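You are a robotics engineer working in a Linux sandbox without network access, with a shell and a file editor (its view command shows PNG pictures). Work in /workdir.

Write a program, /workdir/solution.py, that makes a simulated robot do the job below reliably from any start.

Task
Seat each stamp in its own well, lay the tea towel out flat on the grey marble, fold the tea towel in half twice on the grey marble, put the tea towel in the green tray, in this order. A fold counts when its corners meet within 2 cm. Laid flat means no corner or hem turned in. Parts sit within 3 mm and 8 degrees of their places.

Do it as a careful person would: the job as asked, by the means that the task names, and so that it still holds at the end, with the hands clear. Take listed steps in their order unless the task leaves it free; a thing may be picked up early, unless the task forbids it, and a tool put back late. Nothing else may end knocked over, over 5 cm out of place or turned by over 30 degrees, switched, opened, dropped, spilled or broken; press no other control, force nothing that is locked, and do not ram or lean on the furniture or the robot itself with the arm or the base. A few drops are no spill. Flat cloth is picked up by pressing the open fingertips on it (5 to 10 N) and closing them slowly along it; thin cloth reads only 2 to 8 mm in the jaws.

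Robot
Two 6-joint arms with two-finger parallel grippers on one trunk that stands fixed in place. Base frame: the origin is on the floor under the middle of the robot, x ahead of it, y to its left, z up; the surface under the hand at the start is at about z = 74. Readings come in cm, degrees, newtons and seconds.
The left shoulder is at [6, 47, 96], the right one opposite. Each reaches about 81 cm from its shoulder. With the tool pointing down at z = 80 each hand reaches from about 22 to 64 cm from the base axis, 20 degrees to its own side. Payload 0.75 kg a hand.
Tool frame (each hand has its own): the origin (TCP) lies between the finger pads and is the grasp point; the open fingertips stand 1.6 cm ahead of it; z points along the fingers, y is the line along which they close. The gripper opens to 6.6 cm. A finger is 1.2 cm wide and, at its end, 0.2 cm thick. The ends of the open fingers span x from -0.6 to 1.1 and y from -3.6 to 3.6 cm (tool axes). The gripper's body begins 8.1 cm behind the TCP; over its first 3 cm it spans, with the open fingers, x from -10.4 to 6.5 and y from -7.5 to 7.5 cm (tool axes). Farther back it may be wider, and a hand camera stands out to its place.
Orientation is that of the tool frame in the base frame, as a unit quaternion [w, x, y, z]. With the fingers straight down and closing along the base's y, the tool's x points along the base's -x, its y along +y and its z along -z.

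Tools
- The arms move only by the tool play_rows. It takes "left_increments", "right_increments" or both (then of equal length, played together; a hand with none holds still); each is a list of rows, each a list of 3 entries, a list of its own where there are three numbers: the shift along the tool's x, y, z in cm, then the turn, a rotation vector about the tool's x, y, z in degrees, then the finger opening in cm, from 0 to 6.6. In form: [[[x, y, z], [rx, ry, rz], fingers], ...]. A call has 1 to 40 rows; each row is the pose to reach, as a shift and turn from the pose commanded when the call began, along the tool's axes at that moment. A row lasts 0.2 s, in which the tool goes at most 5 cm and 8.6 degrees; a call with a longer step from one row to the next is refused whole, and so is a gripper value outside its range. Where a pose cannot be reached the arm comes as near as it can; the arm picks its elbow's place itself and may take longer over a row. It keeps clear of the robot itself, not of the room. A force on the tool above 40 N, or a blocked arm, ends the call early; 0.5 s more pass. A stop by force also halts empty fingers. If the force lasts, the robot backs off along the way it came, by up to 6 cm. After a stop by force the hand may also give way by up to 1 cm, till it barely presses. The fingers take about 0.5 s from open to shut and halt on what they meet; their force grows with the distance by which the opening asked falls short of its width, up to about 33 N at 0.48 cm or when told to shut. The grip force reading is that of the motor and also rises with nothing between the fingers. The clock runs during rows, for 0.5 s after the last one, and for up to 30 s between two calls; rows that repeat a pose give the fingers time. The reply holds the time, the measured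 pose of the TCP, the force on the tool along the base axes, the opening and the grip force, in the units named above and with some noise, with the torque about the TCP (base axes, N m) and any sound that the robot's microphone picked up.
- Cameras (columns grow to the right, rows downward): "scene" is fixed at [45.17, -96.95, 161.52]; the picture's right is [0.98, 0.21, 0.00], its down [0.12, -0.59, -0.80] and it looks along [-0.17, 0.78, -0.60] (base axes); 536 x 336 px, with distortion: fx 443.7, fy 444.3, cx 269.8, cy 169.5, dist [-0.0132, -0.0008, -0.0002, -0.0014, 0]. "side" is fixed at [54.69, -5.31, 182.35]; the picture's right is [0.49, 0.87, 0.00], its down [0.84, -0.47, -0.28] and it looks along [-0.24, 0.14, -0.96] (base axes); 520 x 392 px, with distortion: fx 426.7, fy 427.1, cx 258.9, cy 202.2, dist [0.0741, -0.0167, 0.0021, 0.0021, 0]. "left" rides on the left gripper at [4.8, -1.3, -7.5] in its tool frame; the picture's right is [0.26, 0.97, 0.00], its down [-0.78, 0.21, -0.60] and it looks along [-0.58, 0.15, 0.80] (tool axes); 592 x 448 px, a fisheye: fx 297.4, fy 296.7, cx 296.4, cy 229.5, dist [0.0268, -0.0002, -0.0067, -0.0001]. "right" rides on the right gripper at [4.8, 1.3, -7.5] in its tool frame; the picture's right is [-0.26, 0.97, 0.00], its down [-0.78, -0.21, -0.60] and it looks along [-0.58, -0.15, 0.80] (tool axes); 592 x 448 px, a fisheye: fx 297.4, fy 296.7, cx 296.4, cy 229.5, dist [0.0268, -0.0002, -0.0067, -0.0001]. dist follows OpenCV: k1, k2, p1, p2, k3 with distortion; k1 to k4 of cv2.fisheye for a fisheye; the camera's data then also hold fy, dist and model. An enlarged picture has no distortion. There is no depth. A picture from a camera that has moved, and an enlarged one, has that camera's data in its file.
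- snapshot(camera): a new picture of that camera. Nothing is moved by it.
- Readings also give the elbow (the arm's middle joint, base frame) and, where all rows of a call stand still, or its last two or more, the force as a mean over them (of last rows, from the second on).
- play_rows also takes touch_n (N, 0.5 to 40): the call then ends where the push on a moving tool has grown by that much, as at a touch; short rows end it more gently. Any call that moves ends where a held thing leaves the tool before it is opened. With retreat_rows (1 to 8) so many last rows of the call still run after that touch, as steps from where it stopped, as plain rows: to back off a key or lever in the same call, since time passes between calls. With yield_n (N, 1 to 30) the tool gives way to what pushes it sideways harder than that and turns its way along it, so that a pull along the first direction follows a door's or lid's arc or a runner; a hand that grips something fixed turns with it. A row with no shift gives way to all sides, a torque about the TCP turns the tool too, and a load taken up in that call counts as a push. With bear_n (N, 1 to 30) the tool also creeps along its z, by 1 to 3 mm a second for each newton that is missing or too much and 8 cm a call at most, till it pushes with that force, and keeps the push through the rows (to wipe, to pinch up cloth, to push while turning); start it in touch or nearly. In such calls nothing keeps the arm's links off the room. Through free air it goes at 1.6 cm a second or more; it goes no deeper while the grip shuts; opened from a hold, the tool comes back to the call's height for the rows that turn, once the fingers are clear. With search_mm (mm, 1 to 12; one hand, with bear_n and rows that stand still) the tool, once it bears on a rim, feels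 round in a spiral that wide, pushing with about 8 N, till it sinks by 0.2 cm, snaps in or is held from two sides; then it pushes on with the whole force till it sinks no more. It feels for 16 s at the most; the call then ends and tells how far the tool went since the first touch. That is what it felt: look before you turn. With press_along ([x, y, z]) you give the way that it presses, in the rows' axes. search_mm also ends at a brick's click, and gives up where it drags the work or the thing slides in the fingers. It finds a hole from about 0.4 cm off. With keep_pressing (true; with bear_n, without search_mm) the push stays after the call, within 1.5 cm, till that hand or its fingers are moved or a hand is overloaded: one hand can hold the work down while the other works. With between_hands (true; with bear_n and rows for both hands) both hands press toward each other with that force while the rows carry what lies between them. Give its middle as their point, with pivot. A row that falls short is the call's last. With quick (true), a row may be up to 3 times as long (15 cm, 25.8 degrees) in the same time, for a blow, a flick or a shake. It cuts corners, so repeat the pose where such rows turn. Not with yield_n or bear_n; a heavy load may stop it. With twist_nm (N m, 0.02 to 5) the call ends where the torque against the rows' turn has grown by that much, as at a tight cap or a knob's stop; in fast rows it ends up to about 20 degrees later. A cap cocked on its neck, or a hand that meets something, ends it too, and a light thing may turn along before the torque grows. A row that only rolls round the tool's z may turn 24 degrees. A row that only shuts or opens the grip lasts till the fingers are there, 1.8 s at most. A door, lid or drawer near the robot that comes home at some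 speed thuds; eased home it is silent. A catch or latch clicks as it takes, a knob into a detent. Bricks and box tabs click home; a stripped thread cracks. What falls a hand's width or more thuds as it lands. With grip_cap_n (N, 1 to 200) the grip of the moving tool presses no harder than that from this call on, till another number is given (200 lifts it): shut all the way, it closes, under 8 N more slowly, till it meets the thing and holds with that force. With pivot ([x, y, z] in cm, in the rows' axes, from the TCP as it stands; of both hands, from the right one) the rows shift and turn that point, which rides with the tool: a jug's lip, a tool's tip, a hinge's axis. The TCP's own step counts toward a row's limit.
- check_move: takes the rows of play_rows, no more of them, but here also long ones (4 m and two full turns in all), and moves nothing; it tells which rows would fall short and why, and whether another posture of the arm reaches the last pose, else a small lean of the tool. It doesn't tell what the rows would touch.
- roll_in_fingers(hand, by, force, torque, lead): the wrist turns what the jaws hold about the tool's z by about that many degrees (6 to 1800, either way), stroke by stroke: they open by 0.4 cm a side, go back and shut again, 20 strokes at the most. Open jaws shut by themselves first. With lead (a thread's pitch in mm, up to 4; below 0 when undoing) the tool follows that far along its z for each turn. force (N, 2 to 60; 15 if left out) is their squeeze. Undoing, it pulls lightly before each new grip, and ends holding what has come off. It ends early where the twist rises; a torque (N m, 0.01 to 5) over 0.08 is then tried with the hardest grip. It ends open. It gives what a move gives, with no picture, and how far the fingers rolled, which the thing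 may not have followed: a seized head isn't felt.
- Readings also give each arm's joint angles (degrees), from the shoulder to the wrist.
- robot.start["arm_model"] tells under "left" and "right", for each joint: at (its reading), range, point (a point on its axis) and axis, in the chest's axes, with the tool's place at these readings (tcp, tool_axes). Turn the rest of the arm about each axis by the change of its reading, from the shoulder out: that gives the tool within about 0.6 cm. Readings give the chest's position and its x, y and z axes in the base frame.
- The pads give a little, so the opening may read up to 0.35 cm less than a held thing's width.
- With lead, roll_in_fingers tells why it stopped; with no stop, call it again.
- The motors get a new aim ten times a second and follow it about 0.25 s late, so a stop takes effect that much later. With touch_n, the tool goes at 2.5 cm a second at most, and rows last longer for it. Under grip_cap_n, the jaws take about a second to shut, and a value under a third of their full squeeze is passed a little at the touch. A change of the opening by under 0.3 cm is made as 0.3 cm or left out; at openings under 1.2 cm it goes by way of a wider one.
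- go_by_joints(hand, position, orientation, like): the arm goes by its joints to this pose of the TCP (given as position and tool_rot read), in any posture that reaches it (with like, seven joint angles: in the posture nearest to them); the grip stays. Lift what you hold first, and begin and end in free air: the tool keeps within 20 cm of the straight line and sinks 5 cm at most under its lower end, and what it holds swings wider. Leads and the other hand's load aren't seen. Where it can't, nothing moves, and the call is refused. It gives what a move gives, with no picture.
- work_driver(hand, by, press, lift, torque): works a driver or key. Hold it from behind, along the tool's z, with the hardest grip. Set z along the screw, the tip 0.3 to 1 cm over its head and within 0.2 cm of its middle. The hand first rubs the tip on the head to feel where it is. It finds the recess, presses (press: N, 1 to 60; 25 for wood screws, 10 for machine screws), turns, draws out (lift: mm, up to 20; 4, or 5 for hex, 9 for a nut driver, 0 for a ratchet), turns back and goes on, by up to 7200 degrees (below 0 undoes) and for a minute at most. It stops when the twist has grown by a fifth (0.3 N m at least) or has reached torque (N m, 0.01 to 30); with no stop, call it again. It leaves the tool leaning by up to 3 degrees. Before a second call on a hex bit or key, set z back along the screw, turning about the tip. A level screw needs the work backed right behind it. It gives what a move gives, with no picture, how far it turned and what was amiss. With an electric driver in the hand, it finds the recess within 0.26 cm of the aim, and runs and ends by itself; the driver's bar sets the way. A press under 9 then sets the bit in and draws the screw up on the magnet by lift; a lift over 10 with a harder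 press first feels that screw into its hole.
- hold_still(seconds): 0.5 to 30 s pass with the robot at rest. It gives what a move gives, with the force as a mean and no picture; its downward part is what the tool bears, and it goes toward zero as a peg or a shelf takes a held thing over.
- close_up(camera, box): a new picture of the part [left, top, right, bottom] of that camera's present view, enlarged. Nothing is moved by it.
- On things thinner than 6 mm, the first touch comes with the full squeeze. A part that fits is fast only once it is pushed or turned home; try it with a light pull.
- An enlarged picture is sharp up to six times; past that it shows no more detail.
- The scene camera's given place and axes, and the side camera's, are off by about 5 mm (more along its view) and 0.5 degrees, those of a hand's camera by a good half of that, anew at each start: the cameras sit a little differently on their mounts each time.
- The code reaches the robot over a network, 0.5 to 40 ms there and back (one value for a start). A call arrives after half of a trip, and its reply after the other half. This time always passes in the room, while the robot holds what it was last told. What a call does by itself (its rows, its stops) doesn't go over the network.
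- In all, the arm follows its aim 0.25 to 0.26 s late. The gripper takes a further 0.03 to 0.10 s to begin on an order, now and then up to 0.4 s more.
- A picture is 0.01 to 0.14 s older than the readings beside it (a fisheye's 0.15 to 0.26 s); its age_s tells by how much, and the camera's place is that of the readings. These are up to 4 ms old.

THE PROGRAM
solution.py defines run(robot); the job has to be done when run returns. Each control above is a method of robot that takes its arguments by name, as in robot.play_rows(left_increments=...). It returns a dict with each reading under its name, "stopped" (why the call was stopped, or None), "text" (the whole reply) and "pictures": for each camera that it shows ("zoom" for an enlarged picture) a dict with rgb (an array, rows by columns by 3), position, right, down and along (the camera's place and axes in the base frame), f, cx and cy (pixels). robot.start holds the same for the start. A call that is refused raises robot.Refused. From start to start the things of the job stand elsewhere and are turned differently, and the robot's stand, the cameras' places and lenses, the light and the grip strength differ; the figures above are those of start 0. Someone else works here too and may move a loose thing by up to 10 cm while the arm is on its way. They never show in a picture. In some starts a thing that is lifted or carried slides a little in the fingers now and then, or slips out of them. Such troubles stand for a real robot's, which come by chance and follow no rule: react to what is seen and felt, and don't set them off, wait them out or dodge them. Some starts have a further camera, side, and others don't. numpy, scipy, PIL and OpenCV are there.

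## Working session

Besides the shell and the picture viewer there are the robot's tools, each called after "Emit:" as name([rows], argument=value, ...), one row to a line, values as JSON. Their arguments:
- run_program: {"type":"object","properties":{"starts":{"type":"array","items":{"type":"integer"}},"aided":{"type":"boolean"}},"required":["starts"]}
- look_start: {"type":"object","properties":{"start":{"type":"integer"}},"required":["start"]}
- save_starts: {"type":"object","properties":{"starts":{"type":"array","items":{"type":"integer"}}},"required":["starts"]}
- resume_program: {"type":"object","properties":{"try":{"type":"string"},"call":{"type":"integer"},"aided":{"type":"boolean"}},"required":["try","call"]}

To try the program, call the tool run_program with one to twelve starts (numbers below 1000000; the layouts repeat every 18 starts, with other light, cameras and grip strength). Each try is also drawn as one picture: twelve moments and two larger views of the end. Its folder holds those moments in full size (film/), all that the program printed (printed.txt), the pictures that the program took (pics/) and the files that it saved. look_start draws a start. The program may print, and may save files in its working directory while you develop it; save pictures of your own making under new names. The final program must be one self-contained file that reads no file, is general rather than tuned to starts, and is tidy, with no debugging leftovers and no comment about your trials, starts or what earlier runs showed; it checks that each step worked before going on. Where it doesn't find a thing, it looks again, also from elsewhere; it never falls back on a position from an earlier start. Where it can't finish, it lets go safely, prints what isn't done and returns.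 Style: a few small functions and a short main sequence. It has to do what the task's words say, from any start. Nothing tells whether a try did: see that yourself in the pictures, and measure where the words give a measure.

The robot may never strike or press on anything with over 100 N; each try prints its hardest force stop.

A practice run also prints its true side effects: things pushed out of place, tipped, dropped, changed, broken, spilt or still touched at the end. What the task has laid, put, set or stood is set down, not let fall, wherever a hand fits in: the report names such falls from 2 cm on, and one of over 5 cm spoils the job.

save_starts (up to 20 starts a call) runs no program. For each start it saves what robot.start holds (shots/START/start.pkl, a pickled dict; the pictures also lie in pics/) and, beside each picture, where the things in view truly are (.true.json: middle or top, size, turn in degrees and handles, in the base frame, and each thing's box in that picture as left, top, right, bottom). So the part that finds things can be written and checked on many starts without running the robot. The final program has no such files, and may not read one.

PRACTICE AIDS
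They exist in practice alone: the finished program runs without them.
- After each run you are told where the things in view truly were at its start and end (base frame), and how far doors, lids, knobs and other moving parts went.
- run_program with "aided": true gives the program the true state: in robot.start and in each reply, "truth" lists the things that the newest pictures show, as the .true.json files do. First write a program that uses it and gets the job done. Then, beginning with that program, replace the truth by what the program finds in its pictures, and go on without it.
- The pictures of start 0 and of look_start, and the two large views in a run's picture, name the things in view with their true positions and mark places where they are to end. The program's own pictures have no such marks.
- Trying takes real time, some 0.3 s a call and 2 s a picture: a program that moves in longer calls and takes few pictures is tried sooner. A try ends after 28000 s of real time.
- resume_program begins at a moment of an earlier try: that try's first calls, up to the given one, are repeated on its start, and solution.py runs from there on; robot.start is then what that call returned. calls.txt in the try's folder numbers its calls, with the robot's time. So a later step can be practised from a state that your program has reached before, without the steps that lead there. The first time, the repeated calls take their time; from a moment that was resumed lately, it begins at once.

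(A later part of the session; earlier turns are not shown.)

Emit:
run_program(starts=[54,55,56,57,59,61,62,63,64,66,69,71], aided=true)

```text
start 54: the program ran to its end; ended at 483 s after 352 calls; force stops 0; side effects: none; picture: runs/076_start54/film.png
truly, at the start (base frame, cm): round biscuit stamp middle [28.8, -30.0, 77.2], turned -2.0 degrees; square biscuit stamp middle [34.5, -14.3, 77.2], turned -65.0 degrees; six-sided biscuit stamp middle [33.1, -20.7, 77.2], turned -178.0 degrees; oval biscuit stamp middle [40.5, -20.7, 77.2], turned -116.0 degrees; three-sided biscuit stamp middle [35.0, -29.1, 77.2], turned -125.0 degrees; diamond biscuit stamp middle [27.0, -23.3, 77.2], turned 98.0 degrees; oblong biscuit stamp middle [41.7, -14.4, 77.2], turned 112.0 degrees; tea towel middle [40.2, 24.0, 75.6], its own corners [[40.7, 9.8, 74.1], [46.1, 22.7, 74.1], [33.3, 34.6, 74.1], [37.0, 27.4, 76.8]], 24% lying open; grey marble top [41.0, 15.0, 74.0], turned -90.0 degrees; towel tray top [39.9, 46.5, 74.4], turned -97.0 degrees; drying board middle [40.5, -21.5, 74.5], turned -90.0 degrees; stamp holder middle [50.8, -21.5, 75.8], turned -90.0 degrees; skinning box front clip middle [37.0, -35.1, 74.6], turned to 0.0 degrees (shut 0.0, open 90.0)
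truly, at the end (base frame, cm): round biscuit stamp middle [53.5, -14.1, 78.0], turned -1.0 degrees; square biscuit stamp middle [53.5, -19.1, 78.0], turned -90.0 degrees; six-sided biscuit stamp middle [53.6, -24.1, 78.0], turned -150.0 degrees; oval biscuit stamp middle [53.4, -29.1, 78.0], turned -91.0 degrees; three-sided biscuit stamp middle [48.3, -15.3, 78.0], turned -90.0 degrees; diamond biscuit stamp middle [48.0, -21.7, 78.0], turned 90.0 degrees; oblong biscuit stamp middle [48.0, -27.9, 78.0], turned 90.0 degrees; tea towel middle [40.2, 12.2, 74.6], its own corners [[26.1, 34.2, 74.1], [23.6, -6.7, 77.0], [53.1, -11.0, 75.5], [56.6, 32.2, 74.1]], 93% lying open; grey marble top [41.0, 15.0, 74.0], turned -90.0 degrees; towel tray top [30.8, 3.0, 74.4], turned -106.0 degrees; grid middle [30.5, -64.0, 76.4], turned -90.0 degrees; skinning box back clip middle [37.0, -49.9, 74.6], turned to 0.0 degrees (shut 0.0, open 90.0); skinning box right clip middle [26.7, -42.5, 74.6], turned to 0.0 degrees (shut 0.0, open 90.0); skinning box middle [46.0, -64.0, 77.5], turned -90.0 degrees; skinning box lid middle [37.0, -42.5, 75.7], turned -180.0 degrees; skinning box front clip middle [37.0, -35.1, 74.6], turned to 0.0 degrees (shut 0.0, open 90.0)
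truly, parts that move: skinning box front clip turns from 0 (shut) to 90 (open) degrees: 0 at the start, 0 to 0 on the way, 0 at the end; skinning box back clip turns from 0 (shut) to 90 (open) degrees: 0 at the start, 0 to 0 on the way, 0 at the end; skinning box right clip turns from 0 (shut) to 90 (open) degrees: 0 at the start, 0 to 0 on the way, 0 at the end; skinning box left clip turns from 0 (shut) to 90 (open) degrees: 0 at the start, 0 to 0 on the way, 0 at the end; second window handle turns from 0 (shut) to 90 (open) degrees: 0 at the start, 0 to 0 on the way, 0 at the end

start 55: the program ran to its end; ended at 355 s after 220 calls; force stops 0; side effects: none; picture: runs/076_start55/film.png
truly, at the start (base frame, cm): round biscuit stamp middle [28.3, -16.9, 77.2], turned 33.0 degrees; square biscuit stamp middle [36.5, -2.5, 77.2], turned -56.0 degrees; six-sided biscuit stamp middle [35.4, -11.0, 77.2], turned 71.0 degrees; oval biscuit stamp middle [40.9, -20.3, 77.2], turned -6.0 degrees; three-sided biscuit stamp middle [35.0, -19.0, 77.2], turned -125.0 degrees; diamond biscuit stamp middle [27.3, -4.8, 77.2], turned 128.0 degrees; oblong biscuit stamp middle [40.7, -11.5, 77.2], turned -80.0 degrees; tea towel middle [39.9, 30.8, 75.8], its own corners [[41.3, 16.2, 74.1], [45.8, 30.3, 74.1], [33.0, 41.7, 74.1], [35.0, 32.3, 75.6]], 21% lying open; grey marble top [41.0, 25.0, 74.0], turned -90.0 degrees; towel tray top [39.2, 56.6, 74.4], turned -83.0 degrees; drying board middle [40.5, -11.5, 74.5], turned -90.0 degrees; stamp holder middle [50.8, -11.5, 75.8], turned -90.0 degrees; skinning box front clip middle [37.0, -25.1, 74.6], turned to 0.0 degrees (shut 0.0, open 90.0); green tray middle [39.2, 56.6, 75.1], turned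 -83.0 degrees; skinning box right clip middle [26.7, -32.5, 74.6], turned to 0.0 degrees (shut 0.0, open 90.0); skinning box lid middle [37.0, -32.5, 75.7], turned -180.0 degrees
truly, at the end (base frame, cm): round biscuit stamp middle [28.3, -16.9, 77.2], turned 33.0 degrees; square biscuit stamp middle [36.5, -2.5, 77.2], turned -56.0 degrees; six-sided biscuit stamp middle [35.4, -11.0, 77.2], turned 71.0 degrees; oval biscuit stamp middle [40.9, -20.3, 77.2], turned -6.0 degrees; three-sided biscuit stamp middle [35.0, -19.0, 77.2], turned -125.0 degrees; diamond biscuit stamp middle [27.3, -4.8, 77.2], turned 128.0 degrees; oblong biscuit stamp middle [40.7, -11.5, 77.2], turned -80.0 degrees; tea towel middle [40.7, 22.6, 74.3], its own corners [[26.0, 44.6, 74.3], [26.2, 0.7, 74.1], [56.0, 0.5, 74.1], [55.7, 44.3, 74.2]], 92% lying open; grey marble top [41.0, 25.0, 74.0], turned -90.0 degrees; towel tray top [39.3, 56.7, 74.4], turned -83.0 degrees; grid middle [30.5, -54.0, 76.4], turned -90.0 degrees; tray middle [32.0, -74.5, 74.8], turned -90.0 degrees; skinning box middle [46.0, -54.0, 77.5], turned -90.0 degrees; skinning box back clip middle [37.0, -39.8, 74.6], turned to 0.0 degrees (shut 0.0, open 90.0); skinning box right clip middle [26.7, -32.5, 74.6], turned to 0.0 degrees (shut 0.0, open 90.0); skinning box lid middle [37.0, -32.5, 75.7], turned -180.0 degrees
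truly, parts that move: skinning box front clip turns from 0 (shut) to 90 (open) degrees: 0 at the start, 0 to 0 on the way, 0 at the end; skinning box right clip turns from 0 (shut) to 90 (open) degrees: 0 at the start, 0 to 0 on the way, 0 at the end; skinning box back clip turns from 0 (shut) to 90 (open) degrees: 0 at the start, 0 to 0 on the way, 0 at the end; skinning box left clip turns from 0 (shut) to 90 (open) degrees: 0 at the start, 0 to 0 on the way, 0 at the end; second window handle turns from 0 (shut) to 90 (open) degrees: 0 at the start, 0 to 0 on the way, 0 at the end

start 56: the program ran to its end; ended at 235 s after 163 calls; force stops 0; side effects: none; picture: runs/076_start56/film.png
truly, at the start (base frame, cm): round biscuit stamp middle [28.0, -18.7, 77.2], turned -90.0 degrees; square biscuit stamp middle [40.8, -17.9, 77.2], turned -83.0 degrees; six-sided biscuit stamp middle [29.8, -11.9, 77.2], turned -71.0 degrees; oval biscuit stamp middle [35.8, -2.7, 77.2], turned -148.0 degrees; three-sided biscuit stamp middle [35.0, -19.1, 77.2], turned -125.0 degrees; diamond biscuit stamp middle [28.0, -4.3, 77.2], turned -120.0 degrees; oblong biscuit stamp middle [41.3, -6.9, 77.2], turned -108.0 degrees; tea towel middle [37.9, 28.4, 75.8], its own corners [[39.0, 15.1, 74.1], [43.9, 29.3, 74.1], [32.1, 39.6, 74.1], [32.9, 31.1, 76.6]], 20% lying open; grey marble top [41.0, 25.0, 74.0], turned -90.0 degrees; towel tray top [39.6, 56.6, 74.4], turned -78.0 degrees; drying board middle [40.5, -11.5, 74.5], turned -90.0 degrees; stamp holder middle [50.8, -11.5, 75.8], turned -90.0 degrees; skinning box front clip middle [37.0, -25.1, 74.6], turned to 0.0 degrees (shut 0.0, open 90.0); green tray middle [39.6, 56.6, 75.1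], turned -78.0 degrees; skinning box lid middle [37.0, -32.5, 75.7], turned -180.0 degrees; skinning box right clip middle [26.7, -32.5, 74.6], turned to 0.0 degrees (shut 0.0, open 90.0)
truly, at the end (base frame, cm): round biscuit stamp middle [28.0, -18.7, 77.2], turned -90.0 degrees; square biscuit stamp middle [40.8, -17.9, 77.2], turned -83.0 degrees; six-sided biscuit stamp middle [29.8, -11.9, 77.2], turned -71.0 degrees; oval biscuit stamp middle [35.8, -2.7, 77.2], turned -148.0 degrees; three-sided biscuit stamp middle [35.0, -19.1, 77.2], turned -125.0 degrees; diamond biscuit stamp middle [28.0, -4.3, 77.2], turned -120.0 degrees; oblong biscuit stamp middle [41.3, -6.9, 77.2], turned -108.0 degrees; tea towel middle [34.0, 20.4, 74.7], its own corners [[32.5, -5.2, 75.9], [55.0, 30.7, 74.1], [30.2, 37.9, 74.2], [36.6, 9.0, 74.1]], 62% lying open; grey marble top [41.0, 25.0, 74.0], turned -90.0 degrees; towel tray top [39.1, 54.2, 74.4], turned -77.0 degrees; grid middle [30.5, -54.0, 76.4], turned -90.0 degrees; tray middle [32.0, -74.5, 74.8], turned -90.0 degrees; skinning box middle [46.0, -54.0, 77.5], turned -90.0 degrees; skinning box back clip middle [37.0, -39.9, 74.6], turned to 0.0 degrees (shut 0.0, open 90.0); skinning box right clip middle [26.7, -32.5, 74.6], turned to 0.0 degrees (shut 0.0, open 90.0); skinning box lid middle [37.0, -32.5, 75.7], turned -180.0 degrees
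truly, parts that move: skinning box front clip turns from 0 (shut) to 90 (open) degrees: 0 at the start, 0 to 0 on the way, 0 at the end; skinning box right clip turns from 0 (shut) to 90 (open) degrees: 0 at the start, 0 to 0 on the way, 0 at the end; skinning box back clip turns from 0 (shut) to 90 (open) degrees: 0 at the start, 0 to 0 on the way, 0 at the end; skinning box left clip turns from 0 (shut) to 90 (open) degrees: 0 at the start, 0 to 0 on the way, 0 at the end; second window handle turns from 0 (shut) to 90 (open) degrees: 0 at the start, 0 to 0 on the way, 0 at the end

start 57: the program ran to its end; ended at 380 s after 232 calls; force stops 0; side effects: none; picture: runs/076_start57/film.png
truly, at the start (base frame, cm): round biscuit stamp middle [28.0, -28.7, 77.2], turned -90.0 degrees; square biscuit stamp middle [34.3, -12.0, 77.2], turned 57.0 degrees; six-sided biscuit stamp middle [28.0, -21.5, 77.2], turned -75.0 degrees; oval biscuit stamp middle [34.5, -21.5, 77.2], turned -40.0 degrees; three-sided biscuit stamp middle [40.1, -30.8, 77.2], turned -94.0 degrees; diamond biscuit stamp middle [28.0, -14.3, 77.2], turned -120.0 degrees; oblong biscuit stamp middle [39.5, -20.4, 77.2], turned -88.0 degrees; tea towel middle [39.1, 15.1, 76.0], its own corners [[41.6, 1.1, 74.1], [45.0, 14.7, 74.1], [32.0, 25.9, 74.1], [31.2, 15.6, 74.1]], 21% lying open; grey marble top [41.0, 15.0, 74.0], turned -90.0 degrees; towel tray top [39.0, 49.5, 74.4], turned -90.0 degrees; drying board middle [40.5, -21.5, 74.5], turned -90.0 degrees; stamp holder middle [50.8, -21.5, 75.8], turned -90.0 degrees; skinning box front clip middle [37.0, -35.1, 74.6], turned to 0.0 degrees (shut 0.0, open 90.0); skinning box lid middle [37.0, -42.5,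 75.7], turned -180.0 degrees; skinning box right clip middle [26.7, -42.5, 74.6], turned to 0.0 degrees (shut 0.0, open 90.0); skinning box left clip middle [47.3, -42.5, 74.6], turned to 0.0 degrees (shut 0.0, open 90.0)
truly, at the end (base frame, cm): round biscuit stamp middle [28.0, -28.7, 77.2], turned -90.0 degrees; square biscuit stamp middle [34.3, -12.0, 77.2], turned 57.0 degrees; six-sided biscuit stamp middle [28.0, -21.5, 77.2], turned -75.0 degrees; oval biscuit stamp middle [34.5, -21.5, 77.2], turned -40.0 degrees; three-sided biscuit stamp middle [40.1, -30.8, 77.2], turned -94.0 degrees; diamond biscuit stamp middle [28.0, -14.3, 77.2], turned -120.0 degrees; oblong biscuit stamp middle [39.5, -20.4, 77.2], turned -88.0 degrees; tea towel middle [37.6, 53.3, 75.2], its own corners [[50.7, 48.9, 74.7], [49.4, 47.2, 74.7], [47.5, 46.1, 75.0], [47.9, 47.8, 75.5]], 27% lying open; grey marble top [41.0, 15.0, 74.0], turned -90.0 degrees; towel tray top [39.0, 49.5, 74.4], turned -90.0 degrees; grid middle [30.5, -64.0, 76.4], turned -90.0 degrees; skinning box back clip middle [37.0, -49.9, 74.6], turned to 0.0 degrees (shut 0.0, open 90.0); skinning box right clip middle [26.7, -42.5, 74.6], turned to 0.0 degrees (shut 0.0, open 90.0); skinning box middle [46.0, -64.0, 77.5], turned -90.0 degrees; skinning box lid middle [37.0, -42.5, 75.7], turned -180.0 degrees; skinning box front clip middle [37.0, -35.1, 74.6], turned to 0.0 degrees (shut 0.0, open 90.0)
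truly, parts that move: skinning box front clip turns from 0 (shut) to 90 (open) degrees: 0 at the start, 0 to 0 on the way, 0 at the end; skinning box right clip turns from 0 (shut) to 90 (open) degrees: 0 at the start, 0 to 0 on the way, 0 at the end; skinning box left clip turns from 0 (shut) to 90 (open) degrees: 0 at the start, 0 to 0 on the way, 0 at the end; skinning box back clip turns from 0 (shut) to 90 (open) degrees: 0 at the start, 0 to 0 on the way, 0 at the end; second window handle turns from 0 (shut) to 90 (open) degrees: 0 at the start, 0 to 0 on the way, 0 at the end

start 59: the program ran to its end; ended at 366 s after 233 calls; force stops 0; side effects: none; picture: runs/076_start59/film.png
truly, at the start (base frame, cm): round biscuit stamp middle [28.0, -28.7, 77.2], turned -90.0 degrees; square biscuit stamp middle [37.0, -12.3, 77.2], turned -32.0 degrees; six-sided biscuit stamp middle [28.0, -21.5, 77.2], turned -75.0 degrees; oval biscuit stamp middle [34.5, -21.5, 77.2], turned -40.0 degrees; three-sided biscuit stamp middle [35.0, -29.1, 77.2], turned -125.0 degrees; diamond biscuit stamp middle [28.3, -11.5, 77.2], turned 63.0 degrees; oblong biscuit stamp middle [40.7, -21.5, 77.2], turned -80.0 degrees; tea towel middle [40.1, 14.5, 75.9], its own corners [[42.6, 0.1, 74.1], [46.3, 14.8, 74.1], [33.4, 25.6, 74.1], [31.4, 11.6, 74.2]], 23% lying open; grey marble top [41.0, 15.0, 74.0], turned -90.0 degrees; towel tray top [40.1, 47.7, 74.4], turned -83.0 degrees; drying board middle [40.5, -21.5, 74.5], turned -90.0 degrees; stamp holder middle [50.8, -21.5, 75.8], turned -90.0 degrees; skinning box front clip middle [37.0, -35.1, 74.6], turned to 0.0 degrees (shut 0.0, open 90.0); skinning box lid middle [37.0, -42.5,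 75.7], turned -180.0 degrees; skinning box right clip middle [26.7, -42.5, 74.6], turned to 0.0 degrees (shut 0.0, open 90.0); skinning box left clip middle [47.3, -42.5, 74.6], turned to 0.0 degrees (shut 0.0, open 90.0)
truly, at the end (base frame, cm): round biscuit stamp middle [28.0, -28.7, 77.2], turned -90.0 degrees; square biscuit stamp middle [37.0, -12.3, 77.2], turned -32.0 degrees; six-sided biscuit stamp middle [28.0, -21.5, 77.2], turned -75.0 degrees; oval biscuit stamp middle [34.5, -21.5, 77.2], turned -40.0 degrees; three-sided biscuit stamp middle [35.0, -29.1, 77.2], turned -125.0 degrees; diamond biscuit stamp middle [28.3, -11.5, 77.2], turned 63.0 degrees; oblong biscuit stamp middle [40.7, -21.5, 77.2], turned -80.0 degrees; tea towel middle [39.8, 45.4, 75.4], its own corners [[53.6, 43.0, 75.5], [41.7, 37.5, 75.6], [40.6, 31.9, 74.6], [52.9, 43.6, 75.1]], 31% lying open; grey marble top [41.0, 15.0, 74.0], turned -90.0 degrees; towel tray top [40.1, 47.7, 74.4], turned -83.0 degrees; grid middle [30.5, -64.0, 76.4], turned -90.0 degrees; skinning box back clip middle [37.0, -49.9, 74.6], turned to 0.0 degrees (shut 0.0, open 90.0); skinning box right clip middle [26.7, -42.5, 74.6], turned to 0.0 degrees (shut 0.0, open 90.0); skinning box middle [46.0, -64.0, 77.5], turned -90.0 degrees; skinning box lid middle [37.0, -42.5, 75.7], turned -180.0 degrees; skinning box front clip middle [37.0, -35.1, 74.6], turned to 0.0 degrees (shut 0.0, open 90.0)
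truly, parts that move: skinning box front clip turns from 0 (shut) to 90 (open) degrees: 0 at the start, 0 to 0 on the way, 0 at the end; skinning box right clip turns from 0 (shut) to 90 (open) degrees: 0 at the start, 0 to 0 on the way, 0 at the end; skinning box left clip turns from 0 (shut) to 90 (open) degrees: 0 at the start, 0 to 0 on the way, 0 at the end; skinning box back clip turns from 0 (shut) to 90 (open) degrees: 0 at the start, 0 to 0 on the way, 0 at the end; second window handle turns from 0 (shut) to 90 (open) degrees: 0 at the start, 0 to 0 on the way, 0 at the end

start 61: the program ran to its end; ended at 413 s after 257 calls; force stops 0; side effects: none; picture: runs/076_start61/film.png
truly, at the start (base frame, cm): round biscuit stamp middle [28.0, -28.7, 77.2], turned -90.0 degrees; square biscuit stamp middle [34.5, -14.3, 77.2], turned -65.0 degrees; six-sided biscuit stamp middle [41.8, -15.2, 77.2], turned -96.0 degrees; oval biscuit stamp middle [32.7, -20.8, 77.2], turned 84.0 degrees; three-sided biscuit stamp middle [35.0, -29.0, 77.2], turned -125.0 degrees; diamond biscuit stamp middle [28.0, -14.3, 77.2], turned -120.0 degrees; oblong biscuit stamp middle [41.0, -28.0, 77.2], turned 81.0 degrees; tea towel middle [42.4, 16.1, 76.2], its own corners [[42.5, 2.0, 74.1], [48.3, 15.3, 74.1], [36.4, 26.2, 74.1], [38.7, 16.0, 78.1]], 20% lying open; grey marble top [41.0, 15.0, 74.0], turned -90.0 degrees; towel tray top [40.4, 47.6, 74.4], turned -89.0 degrees; drying board middle [40.5, -21.5, 74.5], turned -90.0 degrees; stamp holder middle [50.8, -21.5, 75.8], turned -90.0 degrees; skinning box front clip middle [37.0, -35.1, 74.6], turned to 0.0 degrees (shut 0.0, open 90.0); green tray middle [40.4, 47.6, 75.1],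 turned -89.0 degrees; skinning box lid middle [37.0, -42.5, 75.7], turned -180.0 degrees; skinning box right clip middle [26.7, -42.5, 74.6], turned to 0.0 degrees (shut 0.0, open 90.0)
truly, at the end (base frame, cm): round biscuit stamp middle [28.0, -28.7, 77.2], turned -90.0 degrees; square biscuit stamp middle [34.5, -14.3, 77.2], turned -65.0 degrees; six-sided biscuit stamp middle [41.8, -15.2, 77.2], turned -96.0 degrees; oval biscuit stamp middle [32.7, -20.8, 77.2], turned 84.0 degrees; three-sided biscuit stamp middle [35.0, -29.0, 77.2], turned -125.0 degrees; diamond biscuit stamp middle [28.0, -14.3, 77.2], turned -120.0 degrees; oblong biscuit stamp middle [41.0, -28.0, 77.2], turned 81.0 degrees; tea towel middle [40.4, 47.3, 74.8], its own corners [[50.9, 40.3, 74.5], [50.3, 39.5, 74.8], [52.1, 41.6, 74.8], [52.2, 41.9, 75.5]], 27% lying open; grey marble top [41.0, 15.0, 74.0], turned -90.0 degrees; towel tray top [40.4, 47.6, 74.4], turned -89.0 degrees; grid middle [30.5, -64.0, 76.4], turned -90.0 degrees; skinning box back clip middle [37.0, -49.8, 74.6], turned to 0.0 degrees (shut 0.0, open 90.0); skinning box right clip middle [26.7, -42.5, 74.6], turned to 0.0 degrees (shut 0.0, open 90.0); skinning box middle [46.0, -64.0, 77.5], turned -90.0 degrees; skinning box lid middle [37.0, -42.5, 75.7], turned -180.0 degrees; skinning box front clip middle [37.0, -35.1, 74.6], turned to 0.0 degrees (shut 0.0, open 90.0)
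truly, parts that move: skinning box front clip turns from 0 (shut) to 90 (open) degrees: 0 at the start, 0 to 0 on the way, 0 at the end; skinning box right clip turns from 0 (shut) to 90 (open) degrees: 0 at the start, 0 to 0 on the way, 0 at the end; skinning box back clip turns from 0 (shut) to 90 (open) degrees: 0 at the start, 0 to 0 on the way, 0 at the end; second window handle turns from 0 (shut) to 90 (open) degrees: 0 at the start, 0 to 0 on the way, 0 at the end; skinning box left clip turns from 0 (shut) to 90 (open) degrees: 0 at the start, 0 to 0 on the way, 0 at the end

start 62: the program ran to its end; ended at 370 s after 263 calls; force stops 0; side effects: none; picture: runs/076_start62/film.png
truly, at the start (base frame, cm): round biscuit stamp middle [28.0, -38.7, 77.2], turned -90.0 degrees; square biscuit stamp middle [34.5, -24.3, 77.2], turned -65.0 degrees; six-sided biscuit stamp middle [28.0, -31.5, 77.2], turned -75.0 degrees; oval biscuit stamp middle [34.5, -31.5, 77.2], turned -40.0 degrees; three-sided biscuit stamp middle [35.0, -39.0, 77.2], turned -125.0 degrees; diamond biscuit stamp middle [28.0, -24.3, 77.2], turned -120.0 degrees; oblong biscuit stamp middle [40.7, -27.4, 77.2], turned 66.0 degrees; tea towel middle [36.1, 6.6, 76.0], its own corners [[38.2, -7.8, 74.1], [41.7, 5.4, 74.1], [28.4, 16.1, 74.1], [32.6, 9.0, 77.0]], 21% lying open; grey marble top [41.0, 5.0, 74.0], turned -90.0 degrees; towel tray top [40.8, 36.5, 74.4], turned -88.0 degrees; drying board middle [40.5, -31.5, 74.5], turned -90.0 degrees; stamp holder middle [50.8, -31.5, 75.8], turned -90.0 degrees; green tray middle [40.8, 36.5, 75.1], turned -88.0 degrees; skinning box front clip middle [37.0, -45.1, 74.6], turned to 0.0 degrees (shut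 0.0, open 90.0); skinning box lid middle [37.0, -52.5, 75.7], turned -180.0 degrees; yellow t-shirt middle [65.3, 39.7, 77.1], its own corners (two of the hem, then the upper outer ends) [[68.6, 40.8, 74.9], [66.0, 41.5, 74.1], [59.6, 48.3, 74.1], [68.1, 29.7, 74.2]], the middle of its top edge [61.0, 38.0, 74.2], 21% lying open
truly, at the end (base frame, cm): round biscuit stamp middle [28.0, -38.7, 77.2], turned -90.0 degrees; square biscuit stamp middle [34.5, -24.3, 77.2], turned -65.0 degrees; six-sided biscuit stamp middle [28.0, -31.5, 77.2], turned -75.0 degrees; oval biscuit stamp middle [34.5, -31.5, 77.2], turned -40.0 degrees; three-sided biscuit stamp middle [35.0, -39.0, 77.2], turned -125.0 degrees; diamond biscuit stamp middle [28.0, -24.3, 77.2], turned -120.0 degrees; oblong biscuit stamp middle [40.7, -27.4, 77.2], turned 66.0 degrees; tea towel middle [44.1, 6.9, 74.3], its own corners [[35.3, -17.4, 75.6], [24.6, 24.0, 74.1], [55.4, 26.9, 74.2], [64.5, -8.9, 74.6]], 90% lying open; grey marble top [41.0, 5.0, 74.0], turned -90.0 degrees; towel tray top [40.8, 36.5, 74.4], turned -88.0 degrees; skinning box right clip middle [26.7, -52.5, 74.6], turned to 0.0 degrees (shut 0.0, open 90.0); skinning box back clip middle [37.0, -59.8, 74.6], turned to 0.0 degrees (shut 0.0, open 90.0); skinning box lid middle [37.0, -52.5, 75.7], turned -180.0 degrees; grid middle [30.5, -74.0, 76.4], turned -90.0 degrees; skinning box front clip middle [37.0, -45.1, 74.6], turned to 0.0 degrees (shut 0.0, open 90.0); skinning box left clip middle [47.4, -52.5, 74.6], turned to 0.0 degrees (shut 0.0, open 90.0)
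truly, parts that move: skinning box front clip turns from 0 (shut) to 90 (open) degrees: 0 at the start, 0 to 0 on the way, 0 at the end; skinning box right clip turns from 0 (shut) to 90 (open) degrees: 0 at the start, 0 to 0 on the way, 0 at the end; skinning box back clip turns from 0 (shut) to 90 (open) degrees: 0 at the start, 0 to 0 on the way, 0 at the end; skinning box left clip turns from 0 (shut) to 90 (open) degrees: 0 at the start, 0 to 0 on the way, 0 at the end; second window handle turns from 0 (shut) to 90 (open) degrees: 0 at the start, 0 to 0 on the way, 0 at the end

start 63: the program ran to its end; ended at 461 s after 286 calls; force stops 0; side effects: none; picture: runs/076_start63/film.png
truly, at the start (base frame, cm): round biscuit stamp middle [28.0, -28.7, 77.2], turned -90.0 degrees; square biscuit stamp middle [40.1, -12.8, 77.2], turned -52.0 degrees; six-sided biscuit stamp middle [28.0, -21.5, 77.2], turned -75.0 degrees; oval biscuit stamp middle [34.5, -21.5, 77.2], turned -40.0 degrees; three-sided biscuit stamp middle [35.0, -29.1, 77.2], turned -125.0 degrees; diamond biscuit stamp middle [28.0, -14.3, 77.2], turned -120.0 degrees; oblong biscuit stamp middle [40.7, -21.5, 77.2], turned -80.0 degrees; tea towel middle [37.7, 21.2, 75.9], its own corners [[38.7, 8.0, 74.1], [43.0, 22.6, 74.1], [29.7, 32.1, 74.1], [35.6, 23.5, 77.4]], 20% lying open; grey marble top [41.0, 15.0, 74.0], turned -90.0 degrees; towel tray top [39.4, 48.3, 74.4], turned -84.0 degrees; drying board middle [40.5, -21.5, 74.5], turned -90.0 degrees; stamp holder middle [50.8, -21.5, 75.8], turned -90.0 degrees; skinning box front clip middle [37.0, -35.1, 74.6], turned to 0.0 degrees (shut 0.0, open 90.0); green tray middle [39.4, 48.3, 75.1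], turned -84.0 degrees; skinning box lid middle [37.0, -42.5, 75.7], turned -180.0 degrees; skinning box right clip middle [26.7, -42.5, 74.6], turned to 0.0 degrees (shut 0.0, open 90.0)
truly, at the end (base frame, cm): round biscuit stamp middle [28.0, -28.7, 77.2], turned -90.0 degrees; square biscuit stamp middle [40.1, -12.8, 77.2], turned -52.0 degrees; six-sided biscuit stamp middle [28.0, -21.5, 77.2], turned -75.0 degrees; oval biscuit stamp middle [34.5, -21.5, 77.2], turned -40.0 degrees; three-sided biscuit stamp middle [35.0, -29.1, 77.2], turned -125.0 degrees; diamond biscuit stamp middle [28.0, -14.3, 77.2], turned -120.0 degrees; oblong biscuit stamp middle [40.7, -21.5, 77.2], turned -80.0 degrees; tea towel middle [38.9, 47.9, 75.0], its own corners [[49.8, 40.0, 74.8], [50.9, 43.7, 74.5], [51.5, 43.6, 74.5], [50.4, 42.9, 74.6]], 27% lying open; grey marble top [41.0, 15.0, 74.0], turned -90.0 degrees; towel tray top [39.4, 48.3, 74.4], turned -84.0 degrees; grid middle [30.5, -64.0, 76.4], turned -90.0 degrees; skinning box back clip middle [37.0, -49.9, 74.6], turned to 0.0 degrees (shut 0.0, open 90.0); skinning box right clip middle [26.7, -42.5, 74.6], turned to 0.0 degrees (shut 0.0, open 90.0); skinning box middle [46.0, -64.0, 77.5], turned -90.0 degrees; skinning box lid middle [37.0, -42.5, 75.7], turned -180.0 degrees; green tray middle [39.4, 48.3, 75.1], turned -84.0 degrees
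truly, parts that move: skinning box front clip turns from 0 (shut) to 90 (open) degrees: 0 at the start, 0 to 0 on the way, 0 at the end; skinning box right clip turns from 0 (shut) to 90 (open) degrees: 0 at the start, 0 to 0 on the way, 0 at the end; skinning box back clip turns from 0 (shut) to 90 (open) degrees: 0 at the start, 0 to 0 on the way, 0 at the end; second window handle turns from 0 (shut) to 90 (open) degrees: 0 at the start, 0 to 0 on the way, 0 at the end; skinning box left clip turns from 0 (shut) to 90 (open) degrees: 0 at the start, 0 to 0 on the way, 0 at the end

start 64: the program ran to its end; ended at 332 s after 220 calls; force stops 0; side effects: none; picture: runs/076_start64/film.png
truly, at the start (base frame, cm): round biscuit stamp middle [28.0, -28.7, 77.2], turned -90.0 degrees; square biscuit stamp middle [34.5, -14.3, 77.2], turned -65.0 degrees; six-sided biscuit stamp middle [27.8, -22.8, 77.2], turned -129.0 degrees; oval biscuit stamp middle [34.5, -21.5, 77.2], turned -40.0 degrees; three-sided biscuit stamp middle [35.0, -29.1, 77.2], turned -125.0 degrees; diamond biscuit stamp middle [28.0, -14.3, 77.2], turned -120.0 degrees; oblong biscuit stamp middle [40.7, -21.5, 77.2], turned -80.0 degrees; tea towel middle [36.2, 18.1, 75.9], its own corners [[38.4, 4.9, 74.1], [42.3, 17.3, 74.1], [29.1, 28.1, 74.1], [32.6, 19.4, 77.5]], 21% lying open; grey marble top [41.0, 15.0, 74.0], turned -90.0 degrees; towel tray top [41.4, 49.3, 74.4], turned -91.0 degrees; drying board middle [40.5, -21.5, 74.5], turned -90.0 degrees; stamp holder middle [50.8, -21.5, 75.8], turned -90.0 degrees; skinning box front clip middle [37.0, -35.1, 74.6], turned to 0.0 degrees (shut 0.0, open 90.0); skinning box lid middle [37.0, -42.5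, 75.7], turned -180.0 degrees; skinning box right clip middle [26.7, -42.5, 74.6], turned to 0.0 degrees (shut 0.0, open 90.0); skinning box left clip middle [47.3, -42.5, 74.6], turned to 0.0 degrees (shut 0.0, open 90.0)
truly, at the end (base frame, cm): round biscuit stamp middle [28.0, -28.7, 77.2], turned -90.0 degrees; square biscuit stamp middle [34.5, -14.3, 77.2], turned -65.0 degrees; six-sided biscuit stamp middle [27.8, -22.8, 77.2], turned -129.0 degrees; oval biscuit stamp middle [34.5, -21.5, 77.2], turned -40.0 degrees; three-sided biscuit stamp middle [35.0, -29.1, 77.2], turned -125.0 degrees; diamond biscuit stamp middle [28.0, -14.3, 77.2], turned -120.0 degrees; oblong biscuit stamp middle [40.7, -21.5, 77.2], turned -80.0 degrees; tea towel middle [41.0, 13.4, 74.3], its own corners [[26.4, -9.2, 74.3], [26.7, 33.3, 75.2], [54.9, 36.2, 74.1], [57.2, -7.4, 74.1]], 93% lying open; grey marble top [41.0, 15.0, 74.0], turned -90.0 degrees; towel tray top [41.4, 49.3, 74.4], turned -91.0 degrees; grid middle [30.5, -64.0, 76.4], turned -90.0 degrees; skinning box back clip middle [37.0, -49.9, 74.6], turned to 0.0 degrees (shut 0.0, open 90.0); skinning box right clip middle [26.7, -42.5, 74.6], turned to 0.0 degrees (shut 0.0, open 90.0); skinning box middle [46.0, -64.0, 77.5], turned -90.0 degrees; skinning box lid middle [37.0, -42.5, 75.7], turned -180.0 degrees; skinning box front clip middle [37.0, -35.1, 74.6], turned to 0.0 degrees (shut 0.0, open 90.0)
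truly, parts that move: skinning box front clip turns from 0 (shut) to 90 (open) degrees: 0 at the start, 0 to 0 on the way, 0 at the end; skinning box right clip turns from 0 (shut) to 90 (open) degrees: 0 at the start, 0 to 0 on the way, 0 at the end; skinning box left clip turns from 0 (shut) to 90 (open) degrees: 0 at the start, 0 to 0 on the way, 0 at the end; skinning box back clip turns from 0 (shut) to 90 (open) degrees: 0 at the start, 0 to 0 on the way, 0 at the end; second window handle turns from 0 (shut) to 90 (open) degrees: 0 at the start, 0 to 0 on the way, 0 at the end

start 66: the program ran to its end; ended at 468 s after 285 calls; force stops 0; side effects: none; picture: runs/076_start66/film.png
truly, at the start (base frame, cm): round biscuit stamp middle [27.1, -26.4, 77.2], turned -32.0 degrees; square biscuit stamp middle [41.4, -15.5, 77.2], turned -179.0 degrees; six-sided biscuit stamp middle [41.4, -28.4, 77.2], turned -1.0 degrees; oval biscuit stamp middle [34.5, -21.5, 77.2], turned -40.0 degrees; three-sided biscuit stamp middle [33.3, -29.0, 77.2], turned -171.0 degrees; diamond biscuit stamp middle [28.0, -14.3, 77.2], turned -120.0 degrees; oblong biscuit stamp middle [40.7, -21.5, 77.2], turned -80.0 degrees; tea towel middle [40.5, 22.3, 75.9], its own corners [[41.2, 8.2, 74.1], [46.8, 20.7, 74.1], [35.6, 32.8, 74.1], [34.4, 24.5, 75.4]], 21% lying open; grey marble top [41.0, 15.0, 74.0], turned -90.0 degrees; towel tray top [40.0, 47.9, 74.4], turned -93.0 degrees; drying board middle [40.5, -21.5, 74.5], turned -90.0 degrees; stamp holder middle [50.8, -21.5, 75.8], turned -90.0 degrees; skinning box front clip middle [37.0, -35.1, 74.6], turned to 0.0 degrees (shut 0.0, open 90.0); green tray middle [40.0, 47.9, 75.1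], turned -93.0 degrees; skinning box lid middle [37.0, -42.5, 75.7], turned -180.0 degrees; skinning box right clip middle [26.7, -42.5, 74.6], turned to 0.0 degrees (shut 0.0, open 90.0)
truly, at the end (base frame, cm): round biscuit stamp middle [27.1, -26.4, 77.2], turned -32.0 degrees; square biscuit stamp middle [41.4, -15.5, 77.2], turned -179.0 degrees; six-sided biscuit stamp middle [41.4, -28.4, 77.2], turned -1.0 degrees; oval biscuit stamp middle [34.5, -21.5, 77.2], turned -40.0 degrees; three-sided biscuit stamp middle [33.3, -29.0, 77.2], turned -171.0 degrees; diamond biscuit stamp middle [28.0, -14.3, 77.2], turned -120.0 degrees; oblong biscuit stamp middle [40.7, -21.5, 77.2], turned -80.0 degrees; tea towel middle [38.8, 47.4, 74.8], its own corners [[49.5, 39.4, 74.7], [50.0, 40.8, 74.8], [50.0, 41.3, 74.9], [48.7, 39.5, 74.8]], 26% lying open; grey marble top [41.0, 15.0, 74.0], turned -90.0 degrees; towel tray top [40.0, 47.9, 74.4], turned -93.0 degrees; grid middle [30.5, -64.0, 76.4], turned -90.0 degrees; skinning box back clip middle [37.0, -49.8, 74.6], turned to 0.0 degrees (shut 0.0, open 90.0); skinning box right clip middle [26.7, -42.5, 74.6], turned to 0.0 degrees (shut 0.0, open 90.0); skinning box middle [46.0, -64.0, 77.5], turned -90.0 degrees; skinning box lid middle [37.0, -42.5, 75.7], turned -180.0 degrees; green tray middle [40.0, 47.9, 75.1], turned -93.0 degrees
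truly, parts that move: skinning box front clip turns from 0 (shut) to 90 (open) degrees: 0 at the start, 0 to 0 on the way, 0 at the end; skinning box right clip turns from 0 (shut) to 90 (open) degrees: 0 at the start, 0 to 0 on the way, 0 at the end; skinning box back clip turns from 0 (shut) to 90 (open) degrees: 0 at the start, 0 to 0 on the way, 0 at the end; second window handle turns from 0 (shut) to 90 (open) degrees: 0 at the start, 0 to 0 on the way, 0 at the end; skinning box left clip turns from 0 (shut) to 90 (open) degrees: 0 at the start, 0 to 0 on the way, 0 at the end

start 69: the program ran to its end; ended at 265 s after 172 calls; force stops 0; side effects: none; picture: runs/076_start69/film.png
truly, at the start (base frame, cm): round biscuit stamp middle [27.6, -25.4, 77.2], turned 52.0 degrees; square biscuit stamp middle [41.7, -29.4, 77.2], turned -114.0 degrees; six-sided biscuit stamp middle [36.5, -12.8, 77.2], turned -109.0 degrees; oval biscuit stamp middle [34.5, -21.5, 77.2], turned -40.0 degrees; three-sided biscuit stamp middle [35.0, -29.1, 77.2], turned -125.0 degrees; diamond biscuit stamp middle [29.6, -15.7, 77.2], turned 6.0 degrees; oblong biscuit stamp middle [41.7, -17.1, 77.2], turned 80.0 degrees; tea towel middle [38.7, 14.9, 76.0], its own corners [[40.0, 1.8, 74.1], [44.3, 13.2, 74.1], [32.3, 27.4, 74.1], [35.4, 17.8, 77.2]], 20% lying open; grey marble top [41.0, 15.0, 74.0], turned -90.0 degrees; towel tray top [40.6, 48.8, 74.4], turned -93.0 degrees; drying board middle [40.5, -21.5, 74.5], turned -90.0 degrees; green tray middle [40.6, 48.8, 75.1], turned -93.0 degrees; stamp holder middle [50.8, -21.5, 75.8], turned -90.0 degrees; skinning box front clip middle [37.0, -35.1, 74.6], turned to 0.0 degrees (shut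 0.0, open 90.0)
truly, at the end (base frame, cm): round biscuit stamp middle [27.6, -25.4, 77.2], turned 52.0 degrees; square biscuit stamp middle [41.7, -29.4, 77.2], turned -114.0 degrees; six-sided biscuit stamp middle [36.5, -12.8, 77.2], turned -109.0 degrees; oval biscuit stamp middle [34.5, -21.5, 77.2], turned -40.0 degrees; three-sided biscuit stamp middle [35.0, -29.1, 77.2], turned -125.0 degrees; diamond biscuit stamp middle [29.6, -15.7, 77.2], turned 6.0 degrees; oblong biscuit stamp middle [41.7, -17.1, 77.2], turned 80.0 degrees; tea towel middle [46.3, 14.3, 74.5], its own corners [[29.8, 4.5, 74.1], [54.6, 36.8, 77.1], [29.5, 22.8, 74.2], [54.3, -10.6, 77.1]], 57% lying open; grey marble top [41.0, 15.0, 74.0], turned -90.0 degrees; towel tray top [40.6, 48.8, 74.4], turned -93.0 degrees; grid middle [30.5, -64.0, 76.4], turned -90.0 degrees; skinning box back clip middle [37.0, -49.9, 74.6], turned to 0.0 degrees (shut 0.0, open 90.0); skinning box right clip middle [26.7, -42.5, 74.6], turned to 0.0 degrees (shut 0.0, open 90.0); skinning box middle [46.0, -64.0, 77.5], turned -90.0 degrees; skinning box lid middle [37.0, -42.5, 75.7], turned -180.0 degrees; skinning box front clip middle [37.0, -35.1, 74.6], turned to 0.0 degrees (shut 0.0, open 90.0)
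truly, parts that move: skinning box front clip turns from 0 (shut) to 90 (open) degrees: 0 at the start, 0 to 0 on the way, 0 at the end; skinning box back clip turns from 0 (shut) to 90 (open) degrees: 0 at the start, 0 to 0 on the way, 0 at the end; skinning box right clip turns from 0 (shut) to 90 (open) degrees: 0 at the start, 0 to 0 on the way, 0 at the end; second window handle turns from 0 (shut) to 90 (open) degrees: 0 at the start, 0 to 0 on the way, 0 at the end; skinning box left clip turns from 0 (shut) to 90 (open) degrees: 0 at the start, 0 to 0 on the way, 0 at the end

start 71: the program ran to its end; ended at 268 s after 172 calls; force stops 0; side effects: none; picture: runs/076_start71/film.png
truly, at the start (base frame, cm): round biscuit stamp middle [28.0, -28.7, 77.2], turned -90.0 degrees; square biscuit stamp middle [35.9, -11.6, 77.2], turned -72.0 degrees; six-sided biscuit stamp middle [32.0, -20.7, 77.2], turned -94.0 degrees; oval biscuit stamp middle [41.4, -28.2, 77.2], turned 171.0 degrees; three-sided biscuit stamp middle [35.0, -29.1, 77.2], turned -125.0 degrees; diamond biscuit stamp middle [28.0, -14.3, 77.2], turned -120.0 degrees; oblong biscuit stamp middle [38.9, -22.0, 77.2], turned 153.0 degrees; tea towel middle [34.9, 23.1, 75.9], its own corners [[37.4, 9.1, 74.1], [41.1, 23.6, 74.2], [27.9, 33.9, 74.1], [30.0, 25.8, 76.5]], 21% lying open; grey marble top [41.0, 15.0, 74.0], turned -90.0 degrees; towel tray top [39.2, 48.5, 74.4], turned -94.0 degrees; drying board middle [40.5, -21.5, 74.5], turned -90.0 degrees; stamp holder middle [50.8, -21.5, 75.8], turned -90.0 degrees; green tray middle [39.2, 48.5, 75.1], turned -94.0 degrees; skinning box front clip middle [37.0, -35.1, 74.6], turned to 0.0 degrees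 (shut 0.0, open 90.0); yellow t-shirt middle [65.4, 49.7, 77.1], its own corners (two of the hem, then the upper outer ends) [[68.6, 50.8, 74.9], [66.0, 51.5, 74.1], [59.6, 58.3, 74.1], [68.1, 39.7, 74.2]], the middle of its top edge [61.0, 48.0, 74.2], 21% lying open; skinning box lid middle [37.0, -42.5, 75.7], turned -180.0 degrees
truly, at the end (base frame, cm): round biscuit stamp middle [28.0, -28.7, 77.2], turned -90.0 degrees; square biscuit stamp middle [35.9, -11.6, 77.2], turned -72.0 degrees; six-sided biscuit stamp middle [32.0, -20.7, 77.2], turned -94.0 degrees; oval biscuit stamp middle [41.4, -28.2, 77.2], turned 171.0 degrees; three-sided biscuit stamp middle [35.0, -29.1, 77.2], turned -125.0 degrees; diamond biscuit stamp middle [28.0, -14.3, 77.2], turned -120.0 degrees; oblong biscuit stamp middle [38.9, -22.0, 77.2], turned 153.0 degrees; tea towel middle [47.4, 14.3, 74.6], its own corners [[30.1, 4.5, 74.2], [54.8, 39.7, 74.6], [37.0, 17.2, 74.3], [56.0, -10.8, 76.9]], 54% lying open; grey marble top [41.0, 15.0, 74.0], turned -90.0 degrees; towel tray top [39.2, 48.5, 74.4], turned -94.0 degrees; grid middle [30.5, -64.0, 76.4], turned -90.0 degrees; skinning box back clip middle [37.0, -49.9, 74.6], turned to 0.0 degrees (shut 0.0, open 90.0); skinning box right clip middle [26.7, -42.5, 74.6], turned to 0.0 degrees (shut 0.0, open 90.0); skinning box middle [46.0, -64.0, 77.5], turned -90.0 degrees; skinning box lid middle [37.0, -42.5, 75.7], turned -180.0 degrees; skinning box front clip middle [37.0, -35.1, 74.6], turned to 0.0 degrees (shut 0.0, open 90.0)
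truly, parts that move: skinning box front clip turns from 0 (shut) to 90 (open) degrees: 0 at the start, 0 to 0 on the way, 0 at the end; skinning box back clip turns from 0 (shut) to 90 (open) degrees: 0 at the start, 0 to 0 on the way, 0 at the end; skinning box right clip turns from 0 (shut) to 90 (open) degrees: 0 at the start, 0 to 0 on the way, 0 at the end; second window handle turns from 0 (shut) to 90 (open) degrees: 0 at the start, 0 to 0 on the way, 0 at the end; skinning box left clip turns from 0 (shut) to 90 (open) degrees: 0 at the start, 0 to 0 on the way, 0 at the end
```

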